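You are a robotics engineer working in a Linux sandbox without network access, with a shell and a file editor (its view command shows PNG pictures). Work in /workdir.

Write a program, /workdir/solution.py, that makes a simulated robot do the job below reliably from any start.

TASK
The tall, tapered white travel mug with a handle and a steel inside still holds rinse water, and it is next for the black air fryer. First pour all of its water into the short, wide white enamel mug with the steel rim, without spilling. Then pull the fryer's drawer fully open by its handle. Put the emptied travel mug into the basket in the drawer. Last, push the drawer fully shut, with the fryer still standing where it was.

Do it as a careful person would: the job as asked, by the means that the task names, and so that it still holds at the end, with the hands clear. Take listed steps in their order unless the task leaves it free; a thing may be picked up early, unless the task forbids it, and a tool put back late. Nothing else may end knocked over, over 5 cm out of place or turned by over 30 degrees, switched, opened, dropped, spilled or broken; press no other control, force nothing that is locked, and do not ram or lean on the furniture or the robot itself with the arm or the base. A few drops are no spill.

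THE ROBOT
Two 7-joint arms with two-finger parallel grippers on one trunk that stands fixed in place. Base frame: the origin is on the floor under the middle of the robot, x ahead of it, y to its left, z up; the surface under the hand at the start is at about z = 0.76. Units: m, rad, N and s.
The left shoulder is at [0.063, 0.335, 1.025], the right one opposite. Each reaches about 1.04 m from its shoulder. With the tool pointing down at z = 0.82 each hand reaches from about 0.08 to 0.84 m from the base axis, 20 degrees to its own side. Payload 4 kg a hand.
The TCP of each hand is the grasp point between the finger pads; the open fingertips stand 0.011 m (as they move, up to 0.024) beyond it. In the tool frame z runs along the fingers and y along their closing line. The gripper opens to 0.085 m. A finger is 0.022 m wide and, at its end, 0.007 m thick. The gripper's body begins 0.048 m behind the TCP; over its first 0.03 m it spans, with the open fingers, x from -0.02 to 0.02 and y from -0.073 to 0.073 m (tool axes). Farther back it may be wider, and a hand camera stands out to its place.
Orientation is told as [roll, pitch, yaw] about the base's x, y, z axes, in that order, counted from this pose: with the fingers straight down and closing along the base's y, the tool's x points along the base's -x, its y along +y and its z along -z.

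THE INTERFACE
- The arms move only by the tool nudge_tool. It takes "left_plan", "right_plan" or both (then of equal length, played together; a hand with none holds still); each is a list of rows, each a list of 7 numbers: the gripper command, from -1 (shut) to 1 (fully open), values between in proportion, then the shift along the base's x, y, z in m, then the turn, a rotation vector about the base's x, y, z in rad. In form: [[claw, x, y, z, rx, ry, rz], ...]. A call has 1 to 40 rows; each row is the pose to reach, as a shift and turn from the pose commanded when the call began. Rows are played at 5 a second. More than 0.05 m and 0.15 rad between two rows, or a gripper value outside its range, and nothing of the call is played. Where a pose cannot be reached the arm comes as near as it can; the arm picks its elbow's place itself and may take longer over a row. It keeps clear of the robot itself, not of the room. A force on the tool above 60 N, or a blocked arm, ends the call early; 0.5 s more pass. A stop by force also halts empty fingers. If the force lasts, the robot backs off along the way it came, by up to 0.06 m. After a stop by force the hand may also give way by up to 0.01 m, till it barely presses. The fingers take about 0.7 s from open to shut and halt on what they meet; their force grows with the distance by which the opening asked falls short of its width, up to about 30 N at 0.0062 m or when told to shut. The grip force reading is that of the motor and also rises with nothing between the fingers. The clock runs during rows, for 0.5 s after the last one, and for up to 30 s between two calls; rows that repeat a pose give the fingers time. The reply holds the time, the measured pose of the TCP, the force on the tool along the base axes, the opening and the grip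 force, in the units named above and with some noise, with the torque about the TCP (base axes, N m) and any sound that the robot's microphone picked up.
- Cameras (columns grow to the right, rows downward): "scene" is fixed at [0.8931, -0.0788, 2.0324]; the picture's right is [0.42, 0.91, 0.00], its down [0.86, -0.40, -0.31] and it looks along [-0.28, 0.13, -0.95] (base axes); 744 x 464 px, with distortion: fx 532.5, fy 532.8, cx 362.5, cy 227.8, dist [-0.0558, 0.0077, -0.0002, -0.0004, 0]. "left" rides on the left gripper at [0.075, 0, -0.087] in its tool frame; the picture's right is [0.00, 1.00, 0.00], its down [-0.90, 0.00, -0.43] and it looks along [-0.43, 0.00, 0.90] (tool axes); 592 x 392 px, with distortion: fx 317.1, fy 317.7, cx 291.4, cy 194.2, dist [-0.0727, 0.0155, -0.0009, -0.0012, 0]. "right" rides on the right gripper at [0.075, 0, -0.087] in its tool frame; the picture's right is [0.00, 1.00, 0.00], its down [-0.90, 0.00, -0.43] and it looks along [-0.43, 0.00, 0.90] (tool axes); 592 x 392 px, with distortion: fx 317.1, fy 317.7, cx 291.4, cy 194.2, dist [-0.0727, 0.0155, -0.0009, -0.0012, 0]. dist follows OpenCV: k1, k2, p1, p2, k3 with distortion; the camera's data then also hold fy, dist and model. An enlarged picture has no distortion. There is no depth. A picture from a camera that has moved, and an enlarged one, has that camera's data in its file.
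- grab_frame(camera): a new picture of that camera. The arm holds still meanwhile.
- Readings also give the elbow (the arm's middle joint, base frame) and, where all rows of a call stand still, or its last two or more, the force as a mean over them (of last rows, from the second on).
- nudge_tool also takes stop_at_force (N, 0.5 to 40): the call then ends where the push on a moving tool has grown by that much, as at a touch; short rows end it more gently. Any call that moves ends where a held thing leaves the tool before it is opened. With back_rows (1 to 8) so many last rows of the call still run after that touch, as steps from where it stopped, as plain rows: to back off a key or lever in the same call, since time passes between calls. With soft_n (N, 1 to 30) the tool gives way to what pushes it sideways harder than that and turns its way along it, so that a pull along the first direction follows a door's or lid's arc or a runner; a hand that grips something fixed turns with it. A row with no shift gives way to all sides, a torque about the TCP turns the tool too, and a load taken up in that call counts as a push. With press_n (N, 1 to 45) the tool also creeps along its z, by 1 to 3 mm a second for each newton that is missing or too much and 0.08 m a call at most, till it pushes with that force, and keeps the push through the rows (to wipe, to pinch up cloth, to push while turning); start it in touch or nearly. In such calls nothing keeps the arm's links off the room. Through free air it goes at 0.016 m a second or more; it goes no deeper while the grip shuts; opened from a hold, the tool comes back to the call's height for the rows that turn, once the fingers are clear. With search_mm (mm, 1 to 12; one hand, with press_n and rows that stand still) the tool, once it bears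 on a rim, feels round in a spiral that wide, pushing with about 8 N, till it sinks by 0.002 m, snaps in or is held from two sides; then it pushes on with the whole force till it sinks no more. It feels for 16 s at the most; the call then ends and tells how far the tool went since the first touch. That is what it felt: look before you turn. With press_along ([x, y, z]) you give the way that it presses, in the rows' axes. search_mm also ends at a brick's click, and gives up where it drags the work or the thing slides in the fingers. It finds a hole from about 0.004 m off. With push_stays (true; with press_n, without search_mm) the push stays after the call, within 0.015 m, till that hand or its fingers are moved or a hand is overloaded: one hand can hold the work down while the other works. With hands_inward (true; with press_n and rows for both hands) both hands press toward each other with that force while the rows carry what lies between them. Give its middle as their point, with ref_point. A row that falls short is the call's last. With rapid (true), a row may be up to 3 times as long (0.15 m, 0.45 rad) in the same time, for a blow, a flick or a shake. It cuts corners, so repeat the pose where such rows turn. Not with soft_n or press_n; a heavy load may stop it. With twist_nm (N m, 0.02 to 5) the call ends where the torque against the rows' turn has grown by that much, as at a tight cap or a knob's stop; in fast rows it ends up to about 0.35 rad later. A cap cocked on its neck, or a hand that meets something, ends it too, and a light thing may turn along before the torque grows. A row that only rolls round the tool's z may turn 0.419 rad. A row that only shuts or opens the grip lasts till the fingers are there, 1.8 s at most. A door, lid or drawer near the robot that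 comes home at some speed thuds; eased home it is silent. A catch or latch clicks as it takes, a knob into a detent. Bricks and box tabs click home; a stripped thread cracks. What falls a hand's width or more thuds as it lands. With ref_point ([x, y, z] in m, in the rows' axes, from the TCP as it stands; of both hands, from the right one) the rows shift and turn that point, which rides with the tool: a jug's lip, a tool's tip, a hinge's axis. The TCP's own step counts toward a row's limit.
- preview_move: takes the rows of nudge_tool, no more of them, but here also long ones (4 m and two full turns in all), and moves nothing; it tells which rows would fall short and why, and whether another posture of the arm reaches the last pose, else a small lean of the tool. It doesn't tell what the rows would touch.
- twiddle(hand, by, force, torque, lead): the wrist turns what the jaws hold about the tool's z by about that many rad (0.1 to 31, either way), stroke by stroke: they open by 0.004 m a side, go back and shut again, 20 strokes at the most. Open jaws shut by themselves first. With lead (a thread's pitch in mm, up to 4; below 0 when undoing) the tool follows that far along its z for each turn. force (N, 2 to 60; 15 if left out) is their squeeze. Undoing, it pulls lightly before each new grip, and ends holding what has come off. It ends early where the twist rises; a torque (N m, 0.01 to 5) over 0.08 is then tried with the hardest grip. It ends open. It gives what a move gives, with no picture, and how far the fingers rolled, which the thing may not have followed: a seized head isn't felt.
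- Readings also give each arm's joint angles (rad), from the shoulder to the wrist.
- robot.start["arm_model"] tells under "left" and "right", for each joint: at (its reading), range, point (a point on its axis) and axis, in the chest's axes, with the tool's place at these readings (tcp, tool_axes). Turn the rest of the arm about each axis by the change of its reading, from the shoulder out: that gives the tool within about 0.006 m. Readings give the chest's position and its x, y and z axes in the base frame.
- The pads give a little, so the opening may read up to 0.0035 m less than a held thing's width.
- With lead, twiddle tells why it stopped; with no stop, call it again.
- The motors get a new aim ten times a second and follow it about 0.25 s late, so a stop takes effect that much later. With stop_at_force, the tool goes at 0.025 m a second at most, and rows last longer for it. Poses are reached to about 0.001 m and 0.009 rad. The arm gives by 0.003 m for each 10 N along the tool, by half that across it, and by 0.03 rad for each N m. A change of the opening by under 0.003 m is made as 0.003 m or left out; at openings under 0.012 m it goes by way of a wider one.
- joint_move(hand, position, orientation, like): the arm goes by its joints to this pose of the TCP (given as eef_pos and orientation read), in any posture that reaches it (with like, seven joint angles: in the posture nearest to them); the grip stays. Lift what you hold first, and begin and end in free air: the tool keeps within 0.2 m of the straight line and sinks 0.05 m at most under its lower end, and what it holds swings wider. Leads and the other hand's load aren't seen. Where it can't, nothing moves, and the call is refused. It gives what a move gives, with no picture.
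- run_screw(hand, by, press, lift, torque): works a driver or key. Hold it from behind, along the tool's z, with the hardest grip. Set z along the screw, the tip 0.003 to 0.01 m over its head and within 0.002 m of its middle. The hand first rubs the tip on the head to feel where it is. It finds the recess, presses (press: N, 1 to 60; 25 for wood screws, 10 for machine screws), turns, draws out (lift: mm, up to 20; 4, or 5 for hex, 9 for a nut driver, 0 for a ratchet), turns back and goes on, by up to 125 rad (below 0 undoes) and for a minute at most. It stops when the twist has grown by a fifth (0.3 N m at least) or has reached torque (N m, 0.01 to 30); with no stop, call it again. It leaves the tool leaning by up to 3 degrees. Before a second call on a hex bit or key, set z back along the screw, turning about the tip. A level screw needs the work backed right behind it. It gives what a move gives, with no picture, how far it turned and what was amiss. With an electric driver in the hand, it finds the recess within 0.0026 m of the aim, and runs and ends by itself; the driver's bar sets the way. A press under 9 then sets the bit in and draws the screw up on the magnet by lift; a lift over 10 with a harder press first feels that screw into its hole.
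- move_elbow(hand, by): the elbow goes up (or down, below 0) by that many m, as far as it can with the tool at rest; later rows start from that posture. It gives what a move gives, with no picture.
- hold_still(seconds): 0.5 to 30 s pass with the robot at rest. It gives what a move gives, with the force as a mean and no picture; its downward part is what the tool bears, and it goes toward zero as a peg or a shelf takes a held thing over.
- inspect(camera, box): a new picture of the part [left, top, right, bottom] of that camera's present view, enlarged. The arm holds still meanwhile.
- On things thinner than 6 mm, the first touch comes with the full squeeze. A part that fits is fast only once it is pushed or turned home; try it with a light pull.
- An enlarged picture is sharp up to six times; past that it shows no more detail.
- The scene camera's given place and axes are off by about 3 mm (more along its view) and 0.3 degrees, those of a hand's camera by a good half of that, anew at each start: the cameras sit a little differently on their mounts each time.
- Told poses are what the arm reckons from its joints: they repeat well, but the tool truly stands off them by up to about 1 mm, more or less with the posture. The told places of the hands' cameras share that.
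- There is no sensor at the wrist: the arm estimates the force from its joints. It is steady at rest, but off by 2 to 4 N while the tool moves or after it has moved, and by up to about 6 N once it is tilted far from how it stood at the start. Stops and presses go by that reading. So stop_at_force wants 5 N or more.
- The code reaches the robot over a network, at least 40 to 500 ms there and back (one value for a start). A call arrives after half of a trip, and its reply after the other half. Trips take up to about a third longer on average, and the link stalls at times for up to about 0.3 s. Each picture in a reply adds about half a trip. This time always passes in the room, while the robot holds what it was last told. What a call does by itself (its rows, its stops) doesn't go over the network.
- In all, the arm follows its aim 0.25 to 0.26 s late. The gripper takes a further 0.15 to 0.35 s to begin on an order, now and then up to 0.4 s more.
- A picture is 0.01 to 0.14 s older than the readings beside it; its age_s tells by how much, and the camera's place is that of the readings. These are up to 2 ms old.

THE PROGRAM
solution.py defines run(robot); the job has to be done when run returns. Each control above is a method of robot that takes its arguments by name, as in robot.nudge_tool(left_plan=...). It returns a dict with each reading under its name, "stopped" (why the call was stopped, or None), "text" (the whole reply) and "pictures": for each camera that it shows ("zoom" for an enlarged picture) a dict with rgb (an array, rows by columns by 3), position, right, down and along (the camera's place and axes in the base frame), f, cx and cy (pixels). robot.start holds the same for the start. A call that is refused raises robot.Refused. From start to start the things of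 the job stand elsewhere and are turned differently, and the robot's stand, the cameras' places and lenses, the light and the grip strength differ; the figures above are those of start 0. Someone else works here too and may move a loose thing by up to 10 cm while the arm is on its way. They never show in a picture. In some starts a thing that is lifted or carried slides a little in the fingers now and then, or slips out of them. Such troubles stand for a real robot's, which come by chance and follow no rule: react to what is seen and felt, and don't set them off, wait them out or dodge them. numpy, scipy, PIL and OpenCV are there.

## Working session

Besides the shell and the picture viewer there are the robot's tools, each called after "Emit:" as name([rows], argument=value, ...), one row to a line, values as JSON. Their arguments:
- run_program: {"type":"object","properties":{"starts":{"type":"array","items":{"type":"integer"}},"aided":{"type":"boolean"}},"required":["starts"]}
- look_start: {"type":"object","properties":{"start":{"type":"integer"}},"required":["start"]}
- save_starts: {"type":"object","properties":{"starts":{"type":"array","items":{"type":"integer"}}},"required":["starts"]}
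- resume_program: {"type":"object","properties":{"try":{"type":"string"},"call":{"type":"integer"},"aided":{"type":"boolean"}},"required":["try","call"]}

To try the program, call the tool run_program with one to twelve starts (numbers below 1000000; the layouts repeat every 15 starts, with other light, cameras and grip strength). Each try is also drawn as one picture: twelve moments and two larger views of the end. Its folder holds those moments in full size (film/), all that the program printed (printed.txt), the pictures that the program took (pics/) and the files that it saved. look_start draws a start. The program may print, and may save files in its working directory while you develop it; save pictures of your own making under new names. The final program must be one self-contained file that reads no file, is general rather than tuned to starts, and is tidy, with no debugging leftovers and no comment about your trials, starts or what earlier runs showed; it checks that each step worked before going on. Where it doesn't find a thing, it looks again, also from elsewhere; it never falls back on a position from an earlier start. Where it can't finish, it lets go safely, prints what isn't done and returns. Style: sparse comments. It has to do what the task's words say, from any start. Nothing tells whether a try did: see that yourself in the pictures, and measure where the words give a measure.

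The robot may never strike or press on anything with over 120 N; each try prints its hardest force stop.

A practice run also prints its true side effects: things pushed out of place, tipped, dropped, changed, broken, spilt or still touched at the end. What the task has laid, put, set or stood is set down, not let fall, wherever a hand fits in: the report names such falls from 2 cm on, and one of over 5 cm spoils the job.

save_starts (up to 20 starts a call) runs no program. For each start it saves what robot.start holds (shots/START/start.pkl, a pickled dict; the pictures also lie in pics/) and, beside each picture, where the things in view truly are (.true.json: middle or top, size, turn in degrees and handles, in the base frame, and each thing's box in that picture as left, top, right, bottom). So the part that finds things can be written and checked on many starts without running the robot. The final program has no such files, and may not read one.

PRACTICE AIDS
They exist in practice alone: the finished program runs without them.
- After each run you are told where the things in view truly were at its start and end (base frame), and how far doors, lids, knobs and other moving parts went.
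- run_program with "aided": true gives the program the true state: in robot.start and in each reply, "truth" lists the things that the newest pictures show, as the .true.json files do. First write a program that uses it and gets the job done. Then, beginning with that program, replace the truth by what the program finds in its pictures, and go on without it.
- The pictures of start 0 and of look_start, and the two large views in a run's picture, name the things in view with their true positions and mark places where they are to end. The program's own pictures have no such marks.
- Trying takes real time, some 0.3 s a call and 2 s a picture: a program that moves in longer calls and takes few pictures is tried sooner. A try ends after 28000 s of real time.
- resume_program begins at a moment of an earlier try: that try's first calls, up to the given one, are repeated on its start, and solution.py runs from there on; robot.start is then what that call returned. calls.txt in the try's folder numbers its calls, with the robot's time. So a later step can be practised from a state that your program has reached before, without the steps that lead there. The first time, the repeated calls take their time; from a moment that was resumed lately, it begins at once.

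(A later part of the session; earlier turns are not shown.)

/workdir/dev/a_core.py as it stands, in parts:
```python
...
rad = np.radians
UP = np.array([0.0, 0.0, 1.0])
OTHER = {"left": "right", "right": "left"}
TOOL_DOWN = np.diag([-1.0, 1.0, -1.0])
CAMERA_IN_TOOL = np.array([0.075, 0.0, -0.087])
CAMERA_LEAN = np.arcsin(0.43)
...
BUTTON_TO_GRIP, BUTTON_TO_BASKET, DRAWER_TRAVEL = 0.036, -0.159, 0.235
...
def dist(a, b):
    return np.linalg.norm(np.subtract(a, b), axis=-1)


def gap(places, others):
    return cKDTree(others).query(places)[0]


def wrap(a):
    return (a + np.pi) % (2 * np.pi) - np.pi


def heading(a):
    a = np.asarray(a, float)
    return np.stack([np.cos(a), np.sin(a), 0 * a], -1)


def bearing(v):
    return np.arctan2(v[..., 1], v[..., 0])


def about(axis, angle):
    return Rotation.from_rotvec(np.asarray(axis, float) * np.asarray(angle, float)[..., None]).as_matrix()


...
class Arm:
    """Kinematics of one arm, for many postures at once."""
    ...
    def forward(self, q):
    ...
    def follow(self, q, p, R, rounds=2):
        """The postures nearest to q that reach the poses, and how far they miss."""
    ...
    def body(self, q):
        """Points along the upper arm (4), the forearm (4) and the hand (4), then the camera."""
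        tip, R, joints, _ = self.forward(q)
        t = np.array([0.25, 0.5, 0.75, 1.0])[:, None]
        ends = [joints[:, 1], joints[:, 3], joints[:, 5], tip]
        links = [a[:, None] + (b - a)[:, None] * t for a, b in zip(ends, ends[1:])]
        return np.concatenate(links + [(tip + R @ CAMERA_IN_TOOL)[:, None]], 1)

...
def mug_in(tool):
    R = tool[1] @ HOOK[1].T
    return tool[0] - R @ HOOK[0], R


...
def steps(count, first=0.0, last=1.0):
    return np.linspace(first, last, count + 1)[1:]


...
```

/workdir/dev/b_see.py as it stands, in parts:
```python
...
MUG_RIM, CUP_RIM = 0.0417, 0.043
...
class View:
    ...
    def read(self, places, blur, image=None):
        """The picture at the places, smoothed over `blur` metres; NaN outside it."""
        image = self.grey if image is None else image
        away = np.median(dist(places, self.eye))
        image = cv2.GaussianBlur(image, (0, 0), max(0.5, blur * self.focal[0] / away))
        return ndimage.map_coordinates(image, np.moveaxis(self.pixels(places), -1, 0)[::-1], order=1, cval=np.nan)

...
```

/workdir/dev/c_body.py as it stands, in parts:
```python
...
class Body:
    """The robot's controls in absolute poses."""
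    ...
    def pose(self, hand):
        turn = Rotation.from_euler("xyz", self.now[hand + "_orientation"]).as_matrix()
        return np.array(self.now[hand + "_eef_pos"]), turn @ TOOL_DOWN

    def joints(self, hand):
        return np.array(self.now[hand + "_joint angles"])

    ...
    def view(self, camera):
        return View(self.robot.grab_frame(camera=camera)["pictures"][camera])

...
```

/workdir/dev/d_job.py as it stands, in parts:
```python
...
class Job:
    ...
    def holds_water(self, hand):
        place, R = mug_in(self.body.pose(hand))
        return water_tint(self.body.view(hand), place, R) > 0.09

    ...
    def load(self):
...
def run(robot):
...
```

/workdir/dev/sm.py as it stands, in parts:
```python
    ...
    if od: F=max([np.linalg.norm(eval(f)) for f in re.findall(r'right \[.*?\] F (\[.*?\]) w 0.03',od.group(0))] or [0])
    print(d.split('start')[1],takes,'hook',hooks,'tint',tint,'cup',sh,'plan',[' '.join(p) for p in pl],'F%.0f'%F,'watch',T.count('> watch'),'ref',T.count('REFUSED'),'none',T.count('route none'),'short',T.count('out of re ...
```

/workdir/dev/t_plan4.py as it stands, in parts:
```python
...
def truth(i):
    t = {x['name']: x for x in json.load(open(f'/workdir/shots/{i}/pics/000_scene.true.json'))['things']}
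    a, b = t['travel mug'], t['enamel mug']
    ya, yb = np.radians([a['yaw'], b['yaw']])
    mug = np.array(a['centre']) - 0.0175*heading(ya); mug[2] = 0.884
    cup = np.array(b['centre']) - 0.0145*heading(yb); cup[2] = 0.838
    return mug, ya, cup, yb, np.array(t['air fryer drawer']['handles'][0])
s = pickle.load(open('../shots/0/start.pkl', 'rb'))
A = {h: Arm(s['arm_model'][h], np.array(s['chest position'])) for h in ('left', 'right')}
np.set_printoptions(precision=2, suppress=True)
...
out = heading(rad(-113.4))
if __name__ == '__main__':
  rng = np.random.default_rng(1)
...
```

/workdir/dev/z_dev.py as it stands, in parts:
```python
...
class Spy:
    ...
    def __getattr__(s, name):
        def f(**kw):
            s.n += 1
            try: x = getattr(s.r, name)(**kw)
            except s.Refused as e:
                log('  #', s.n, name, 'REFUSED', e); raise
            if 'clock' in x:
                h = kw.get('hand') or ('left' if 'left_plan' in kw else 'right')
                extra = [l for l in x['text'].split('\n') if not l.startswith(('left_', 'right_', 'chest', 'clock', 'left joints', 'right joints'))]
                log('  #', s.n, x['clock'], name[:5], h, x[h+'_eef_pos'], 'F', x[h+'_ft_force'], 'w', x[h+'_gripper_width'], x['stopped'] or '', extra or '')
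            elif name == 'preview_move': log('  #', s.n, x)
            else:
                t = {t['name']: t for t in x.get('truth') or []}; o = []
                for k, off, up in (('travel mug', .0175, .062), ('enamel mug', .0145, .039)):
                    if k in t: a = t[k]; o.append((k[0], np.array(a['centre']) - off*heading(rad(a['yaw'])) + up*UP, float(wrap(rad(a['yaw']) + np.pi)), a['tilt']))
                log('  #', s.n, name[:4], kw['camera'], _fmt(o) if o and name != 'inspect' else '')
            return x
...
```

```bash
cd /workdir/dev; sed -i 's/place, R) > 0.09/place, R) > 0.025/' d_job.py; python3 - <<'E'
import pickle,json,numpy as np
exec(open('t_plan4.py').read().split("if __name__")[0])
for i in range(15):
    m,ya,c,yb,hd=truth(i); s=pickle.load(open(f'../shots/{i}/start.pkl','rb'))
    o=hd-[.806,.098,0]
    print(i,(m-o)[:2],(c-o)[:2],'d %.2f'%dist(m[:2],c[:2]),o[:2],s['left_eef_pos'],s['right_eef_pos'],s['left_orientation'][2],s['right_orientation'][2])
E
cat > mock.py <<'E'
import sys, pickle, time, traceback
for f in ('a_core','b_see','c_body','d_job'): exec(open(f'/workdir/dev/{f}.py').read())
S=[pickle.load(open(f'/workdir/shots/{i}/start.pkl','rb')) for i in range(15)]
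class Refused(Exception): pass
class Mock:
    Refused=Refused
    def __init__(s,seed):
        r=s.rng=np.random.default_rng(seed); st=S[seed%15]; s.start=st; s.ev=[]
        s.arms={h:Arm(m,np.array(st['chest position'])) for h,m in st['arm_model'].items()}
        s.q={h:np.array(st[h+'_joint angles']) for h in OTHER}; s.w=dict.fromkeys(OTHER,.085)
        s.off=o=np.array([r.choice([0,-.05]),r.choice([0,-.05,-.1]),0])
        while True:
            s.mug=o+[r.uniform(.31,.6),r.uniform(-.12,.28),.884]; s.cup=o+[r.uniform(.29,.5),r.uniform(-.36,-.03),.838]
            if dist(s.mug[:2],s.cup[:2])>.15: break
        s.yaw=r.uniform(-np.pi,np.pi); s.out=heading(rad(-113.4)); s.button=o+[.820,.131,.953]; s.slide=0
        s.holder=None; s.drawer=False; s.water=True; s.moves=[r.choice(['mug1','mug2','mug2','cup','cup',''])]; s.takes=0; s.near=9; s.travel=0; s.desc=(s.mug.round(2)[:2].tolist(),round(np.degrees(s.yaw)),s.cup.round(2)[:2].tolist(),o[:2].tolist(),str(s.moves[0]))
    def tool(s,h): return [x[0] for x in s.arms[h].forward(s.q[h][None])[:2]]
    def reply(s,text=''):
        d=dict(stopped=None,text=text)
        for h in OTHER:
            p,R=s.tool(h); d[h+'_eef_pos']=p; d[h+'_orientation']=Rotation.from_matrix(R@TOOL_DOWN).as_euler('xyz'); d[h+'_joint angles']=s.q[h]; d[h+'_gripper_width']=s.w[h]
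        return d
    def shove(s,P,other):
        for _ in range(100):
            N=P+s.rng.uniform(.04,.1)*heading(s.rng.uniform(0,7))
            if dist(N[:2],other[:2])>.12 and N[0]>.285+s.off[0] and dist(N[:2],(s.button-.159*s.out+s.slide*s.out)[:2])>.2: return N
        return P
    def tick(s,h):
        b={k:s.arms[k].body(s.q[k][None])[0] for k in OTHER}; s.near=min(s.near,gap(b['left'],b['right']).min())
        p,R=s.tool(h)
        if s.holder==h:
            s.mug,M=mug_in((p,R)); s.yaw=bearing(M[:,0])
            if M[2,2]<-.2:
                if dist(s.mug[:2],s.cup[:2])>.06: s.ev.append('SPILL')
                s.water=False
            if 'cup' in s.moves and dist(s.mug[:2],s.cup[:2])<.1: s.moves=[]; s.cup=s.shove(s.cup,s.home); s.ev.append('cup->%s'%s.cup.round(2)[:2])
        elif not s.holder and dist(p,s.mug)<.09 and ('mug1' if s.water else 'mug2') in s.moves and s.takes==(0 if s.water else 1) and s.armed:
            s.moves=[]; s.mug=s.shove(s.mug,s.cup); s.yaw+=s.rng.uniform(-.3,.3); s.ev.append('mug->%s'%s.mug.round(2)[:2])
        if dist(p,s.mug)>.2: s.armed=True
        if s.drawer and h=='right': s.slide=(p-s.button)@s.out-.036
    armed=False
    def nudge_tool(s,stop_at_force=None,soft_n=None,**kw):
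        (k,rows),=kw.items(); h=k[:-5]; p0,R0=s.tool(h); text=''
        for row in rows:
            p=p0+row[1:4]; R=Rotation.from_rotvec(row[4:]).as_matrix()@R0
            if s.drawer and h=='right': p=p-max(0,(p-s.button)@s.out-.036-.235)*s.out
            q,miss=s.arms[h].follow(s.q[h][None],p,R,5); s.q[h]=q[0]; s.tick(h)
            if miss[0]>.004: text='out of reach'; s.ev.append('short'); break
        w=(row[0]+1)/2*.085; p,R=s.tool(h)
        if w<.001 and s.w[h]>.001:
            if dist(mug_in((p,R))[0],s.mug)<.01 and not s.holder: s.holder=h; w=.0128; s.takes+=1; s.home=s.mug; s.armed=False
            elif s.holder==h: w=.0128
            elif dist(p,s.button+(.036+s.slide)*s.out-.052*UP)<.01: s.drawer=True; w=.035
        elif w>.02:
            if s.holder==h: s.holder=None; s.mug=np.append(s.mug[:2],.884 if s.mug[2]<.9 else .932); s.armed=False
            if h=='right': s.drawer=False
        s.w[h]=w; return s.reply(text)
    def joint_move(s,hand,position,orientation,like):
        a=s.q[hand]; s.travel+=np.abs(like-a).max()
        for t in steps(4): s.q[hand]=a+(like-a)*t; s.tick(hand)
        return s.reply()
    def preview_move(s,**kw): return dict(text='')
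    def hold_still(s,seconds): return s.reply()
    def share(s,cam,P):
        if cam=='scene': eye=np.array(s.start['pictures']['scene']['position']); ok=True
        else: p,R=s.tool(cam); eye=p+R@CAMERA_IN_TOOL
        rim=P+.042*heading(np.arange(24)*np.pi/12)
        if cam!='scene':
            l=(rim-eye)@(R@about([0,1,0],-CAMERA_LEAN)); ok=(np.abs(l[:,1])<.9*l[:,2])&(l[:,0]<.6*l[:,2])&(-l[:,0]<.55*l[:,2])
        B=[np.vstack([s.arms[h].column,s.arms[h].body(s.q[h][None])[0]]) for h in OTHER if h!=cam]
        if s.holder: B.append(s.mug-np.outer([0,.04,.08],mug_in(s.tool(s.holder))[1][:,2]))
        return (ok&(gap(rim[:,None]+(eye-rim)[:,None]*np.linspace(.02,1,50)[:,None],np.vstack(B)).min(1)>.05)).mean()
class MJ(Job):
    def see_mug(s,cam):
        m=s.body.robot
        if m.share(cam,m.mug)<.75: return False
        s.mug,s.yaw=m.mug.copy(),wrap(m.yaw); return True
    def see_cup(s,cam):
        m=s.body.robot
        if m.share(cam,m.cup)<(.35 if s.cup is not None and dist(s.cup,m.cup)<.015 else .75): m.ev.append('nocup') if m.holder else 0; return False
        s.cup=m.cup.copy(); return True
    def see_fryer(s,cam):
        m=s.body.robot; s.button,s.out=m.button,m.out; s.fryer=m.button+BUTTON_TO_BASKET*m.out; return True
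    def mug_sits(s,h): return dist(mug_in(s.body.pose(h))[0],s.body.robot.mug)<.01
    def holds_water(s,h): return s.body.robot.water
Body.view=lambda s,c:s.robot
find_button=lambda m:m.button+m.slide*m.out
ring_guesses=lambda m,z,size:[m.mug if size==MUG_RIM else m.cup]
Job=MJ; _print=print
def one(seed):
    global print
    m=Mock(seed); out=[]; print=lambda *a:out.append(a[0])
    try: run(m)
    except Exception: out.append(traceback.format_exc()[-700:])
    print=_print
    return seed,out[-1],m.desc,m.ev,m.near,m.travel,m.takes
if __name__=='__main__':
    from multiprocessing import Pool
    a,b=int(sys.argv[1]),int(sys.argv[2]); R=Pool(2).map(one,range(a,b),1); bad=0
    for seed,o,d,ev,near,tr,tk in R:
        if o!='Done.' or 'SPILL' in ev or near<.13: bad+=1; print(seed,o.split('. Not')[0][-600:],d,list(dict.fromkeys(ev)),'near %.2f'%near)
    print('bad',bad,'of',len(R),'travel %.1f'%np.mean([r[5] for r in R]),'nocup',sum('nocup' in r[3] for r in R),'short',sum('short' in r[3] for r in R),'takes>2',sum(r[6]>2 for r in R))
E
export OMP_NUM_THREADS=1 OPENBLAS_NUM_THREADS=1; time python3 mock.py 0 150
```

```text
0 [0.39 0.17] [ 0.36 -0.29] d 0.46 [0. 0.] [0.3408, 0.1588, 1.2212] [0.3613, -0.1047, 1.2209] -0.002 0.0
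1 [0.38 0.13] [ 0.45 -0.04] d 0.18 [-0.05 -0.05] [0.3233, 0.191, 1.2219] [0.3469, -0.1438, 1.2208] -0.002 0.002
2 [0.33 0.24] [ 0.36 -0.05] d 0.29 [-0.05 -0.1 ] [0.3557, 0.1229, 1.2207] [0.345, -0.1496, 1.2212] 0.0 0.0
3 [0.52 0.25] [ 0.3  -0.09] d 0.41 [-0.05 -0.05] [0.3311, 0.1781, 1.2215] [0.3622, -0.099, 1.2209] -0.002 0.0
4 [0.34 0.05] [ 0.38 -0.1 ] d 0.15 [ 0.   -0.05] [0.3503, 0.1358, 1.2439] [0.3409, -0.1591, 1.2213] -0.002 0.0
5 [0.37 0.07] [ 0.47 -0.3 ] d 0.38 [-0.05 -0.05] [0.3551, 0.1231, 1.2485] [0.3452, -0.1505, 1.2216] 0.0 0.0
6 [0.48 0.1 ] [ 0.28 -0.29] d 0.44 [0. 0.] [0.3249, 0.1893, 1.2212] [0.35, -0.1377, 1.2212] 0.0 0.002
7 [ 0.39 -0.08] [ 0.35 -0.35] d 0.27 [-0.05  0.  ] [0.3464, 0.1462, 1.221] [0.3499, -0.1367, 1.2215] -0.002 0.0
8 [0.46 0.17] [ 0.33 -0.2 ] d 0.39 [-0.05 -0.05] [0.3531, 0.1291, 1.2206] [0.352, -0.1319, 1.221] -0.002 -0.002
9 [0.63 0.19] [ 0.39 -0.07] d 0.36 [-0.05 -0.1 ] [0.3501, 0.1374, 1.2203] [0.3417, -0.1584, 1.248] -0.002 0.0
10 [0.56 0.23] [ 0.34 -0.09] d 0.39 [-0.05 -0.05] [0.3507, 0.1375, 1.2475] [0.3572, -0.1173, 1.2211] 0.0 0.003
11 [0.29 0.26] [ 0.31 -0.01] d 0.26 [ 0.   -0.05] [0.3392, 0.1626, 1.2209] [0.3537, -0.128, 1.2215] 0.0 0.0
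12 [ 0.46 -0.04] [ 0.47 -0.23] d 0.19 [-0.05  0.  ] [0.3498, 0.1378, 1.2213] [0.3373, -0.1665, 1.2215] -0.002 0.0
13 [ 0.48 -0.03] [ 0.32 -0.32] d 0.34 [-0.05 -0.05] [0.3544, 0.1269, 1.2212] [0.3285, -0.183, 1.2428] 0.0 0.0
14 [ 0.34 -0.11] [ 0.45 -0.25] d 0.19 [0. 0.] [0.342, 0.1571, 1.2213] [0.3543, -0.1263, 1.2508] -0.002 0.0
1 Stopped: the arm has no room for the motion ([0.59, -0.11], -28, [0.49, -0.31], [0.0, -0.05], 'mug2') ['nocup'] near 0.18
4 Stopped: the other arm found no place out of the way ([0.41, 0.17], -44, [0.26, -0.26], [-0.05, -0.1], 'cup') [] near 9.00
5 Stopped: the enamel mug was not found ([0.49, -0.01], -42, [0.3, -0.44], [-0.05, -0.1], 'cup') ['cup->[ 0.34 -0.43]', 'nocup'] near 0.17
9 Stopped: the arm has no room for the motion ([0.39, 0.02], 150, [0.45, -0.22], [0.0, -0.1], '') ['nocup'] near 0.17
13 Stopped: the other arm found no place out of the way ([0.51, 0.1], 161, [0.29, -0.43], [-0.05, -0.1], 'cup') [] near 9.00
14 Stopped: the arm has no room for the motion ([0.41, 0.06], 17, [0.47, -0.25], [0.0, -0.1], 'mug1') ['mug->[0.33 0.05]'] near 0.16
15 Stopped: the other arm found no place out of the way ([0.5, -0.08], -127, [0.25, -0.27], [-0.05, -0.1], '') [] near 0.29
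21 Stopped: the arm has no room for the motion ([0.49, 0.06], 173, [0.31, -0.25], [0.0, -0.1], 'mug2') [] near 0.18
23 Stopped: the arm has no room for the motion ([0.5, -0.17], 127, [0.31, -0.24], [0.0, -0.1], 'mug2') [] near 0.26
24 Stopped: the enamel mug was not found ([0.43, 0.11], 25, [0.4, -0.17], [0.0, 0.0], 'cup') ['cup->[ 0.42 -0.21]', 'nocup'] near 0.18
27 Stopped: the arm has no room for the motion ([0.54, -0.22], 160, [0.33, -0.36], [0.0, -0.1], 'mug2') [] near 0.19
28 Stopped: the other arm found no place out of the way ([0.52, 0.09], -61, [0.25, -0.44], [-0.05, -0.1], 'mug2') [] near 9.00
33 Stopped: the other arm found no place out of the way ([0.42, 0.19], -51, [0.29, -0.22], [-0.05, -0.05], '') [] near 9.00
35 Stopped: neither arm can pour from where the travel mug stands ([0.44, 0.2], -180, [0.49, -0.38], [0.0, -0.05], 'mug2') [] near 9.00
37 Stopped: the arm has no room for the motion ([0.5, -0.19], -18, [0.44, -0.35], [0.0, -0.1], '') ['nocup'] near 0.17
42 Stopped: the other arm found no place out of the way ([0.44, 0.12], 171, [0.44, -0.43], [0.0, -0.1], 'cup') [] near 9.00
47 Stopped: the arm has no room for the motion ([0.53, -0.03], -65, [0.31, -0.14], [0.0, -0.1], '') [] near 0.29
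51 Stopped: the arm has no room for the motion ([0.37, 0.1], -3, [0.44, -0.32], [0.0, -0.1], 'mug2') [] near 0.21
56 Stopped: the other arm found no place out of the way ([0.31, 0.17], -95, [0.44, -0.28], [0.0, -0.1], 'mug2') [] near 9.00
57 Stopped: the arm has no room for the motion ([0.45, 0.12], -124, [0.36, -0.33], [0.0, -0.1], 'mug2') [] near 0.18
59 Stopped: the other arm found no place out of the way ([0.5, -0.12], -122, [0.32, -0.35], [-0.05, -0.05], '') [] near 9.00
63 Stopped: the arm has no room for the motion ([0.6, -0.09], -118, [0.4, -0.34], [0.0, -0.05], 'mug2') [] near 0.19
64 Stopped: the other arm found no place out of the way ([0.28, 0.17], -168, [0.37, -0.41], [-0.05, -0.1], 'cup') [] near 9.00
69 Stopped: the other arm found no place out of the way ([0.46, 0.18], 114, [0.44, -0.25], [0.0, -0.05], 'cup') [] near 9.00
74 Stopped: the arm has no room for the motion ([0.46, 0.05], 9, [0.43, -0.27], [0.0, -0.1], 'mug2') [] near 0.17
76 Stopped: no way to the travel mug ([0.55, 0.05], -69, [0.39, -0.43], [-0.05, -0.1], 'mug2') [] near 0.17
77 Stopped: the arm has no room for the motion ([0.47, -0.12], -40, [0.36, -0.35], [0.0, -0.1], 'mug2') ['nocup'] near 0.17
79 Stopped: the other arm found no place out of the way ([0.33, 0.15], -135, [0.3, -0.43], [0.0, -0.1], 'mug1') [] near 9.00
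84 Stopped: the other arm found no place out of the way ([0.52, 0.08], 85, [0.43, -0.38], [-0.05, -0.1], 'mug2') [] near 9.00
85 Stopped: the other arm found no place out of the way ([0.49, -0.03], 9, [0.38, -0.3], [-0.05, 0.0], 'mug1') ['mug->[0.55 0.01]'] near 0.17
87 Stopped: the enamel mug was not found ([0.49, -0.1], -112, [0.34, -0.27], [-0.05, -0.05], 'cup') ['cup->[ 0.37 -0.33]', 'nocup'] near 0.17
95 Stopped: the arm has no room for the motion ([0.57, -0.08], -8, [0.37, -0.27], [0.0, -0.05], 'mug2') ['mug->[ 0.64 -0.14]'] near 0.17
97 Stopped: the arm has no room for the motion ([0.44, -0.01], 89, [0.5, -0.4], [0.0, -0.1], 'mug2') [] near 0.18
98 Stopped: the arm has no room for the motion ([0.56, -0.19], -54, [0.35, -0.43], [0.0, -0.1], 'mug2') [] near 0.16
101 Stopped: the other arm found no place out of the way ([0.41, 0.09], 152, [0.41, -0.36], [0.0, -0.1], 'cup') [] near 9.00
105 Stopped: the arm has no room for the motion ([0.6, -0.13], -106, [0.4, -0.28], [0.0, -0.05], 'cup') ['cup->[ 0.37 -0.35]'] near 0.19
108 Stopped: the arm has no room for the motion ([0.49, -0.17], -153, [0.36, -0.38], [0.0, -0.1], 'mug1') ['mug->[ 0.4  -0.17]'] near 0.17
110 Stopped: the other arm found no place out of the way ([0.41, 0.07], 135, [0.35, -0.38], [-0.05, -0.1], '') [] near 9.00
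112 Stopped: the other arm found no place out of the way ([0.55, 0.2], -1, [0.29, -0.33], [0.0, 0.0], 'cup') [] near 9.00
114 Stopped: the arm has no room for the motion ([0.35, -0.05], 52, [0.44, -0.26], [0.0, -0.1], 'cup') ['cup->[ 0.51 -0.26]'] near 0.24
117 Stopped: the arm has no room for the motion ([0.36, 0.02], -71, [0.37, -0.29], [0.0, -0.1], '') [] near 0.17
118 Stopped: the arm has no room for the motion ([0.58, -0.11], -167, [0.34, -0.28], [0.0, -0.1], 'cup') ['cup->[ 0.42 -0.24]'] near 0.26
119 Stopped: the arm has no room for the motion ([0.52, 0.11], -171, [0.32, -0.21], [0.0, -0.1], 'cup') ['cup->[ 0.29 -0.24]'] near 0.22
120 Stopped: the arm has no room for the motion ([0.33, -0.12], 23, [0.43, -0.27], [0.0, -0.1], 'mug2') [] near 0.23
123 Stopped: the arm has no room for the motion ([0.33, -0.13], 112, [0.33, -0.4], [0.0, -0.1], 'mug2') [] near 0.18
124 Stopped: the other arm found no place out of the way ([0.49, 0.17], 158, [0.4, -0.24], [-0.05, -0.1], 'mug1') ['mug->[0.41 0.17]'] near 0.33
125 Stopped: the arm has no room for the motion ([0.45, -0.06], 101, [0.33, -0.43], [0.0, -0.1], 'mug2') [] near 0.16
126 Stopped: the arm has no room for the motion ([0.58, -0.09], -143, [0.5, -0.32], [0.0, 0.0], 'cup') ['cup->[ 0.41 -0.37]'] near 0.18
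135 Stopped: neither arm can pour from where the travel mug stands ([0.39, 0.19], -114, [0.5, -0.34], [0.0, -0.05], 'cup') [] near 9.00
137 Stopped: the arm has no room for the motion ([0.39, -0.05], -9, [0.42, -0.31], [0.0, -0.1], 'mug2') [] near 0.17
141 Stopped: the arm has no room for the motion ([0.6, -0.22], 36, [0.33, -0.28], [0.0, -0.1], 'mug1') ['mug->[ 0.55 -0.25]'] near 0.20
144 Stopped: the arm has no room for the motion ([0.33, -0.1], -154, [0.31, -0.36], [0.0, -0.1], '') [] near 0.16
147 Stopped: the arm has no room for the motion ([0.54, 0.03], -78, [0.41, -0.2], [0.0, -0.1], 'mug2') [] near 0.17
148 Stopped: the other arm found no place out of the way ([0.47, 0.13], 160, [0.43, -0.28], [0.0, -0.05], 'mug1') [] near 9.00
bad 54 of 150 travel 9.5 nocup 18 short 0 takes>2 0
real	3m1.344s
user	5m47.262s
sys	0m8.146s
```

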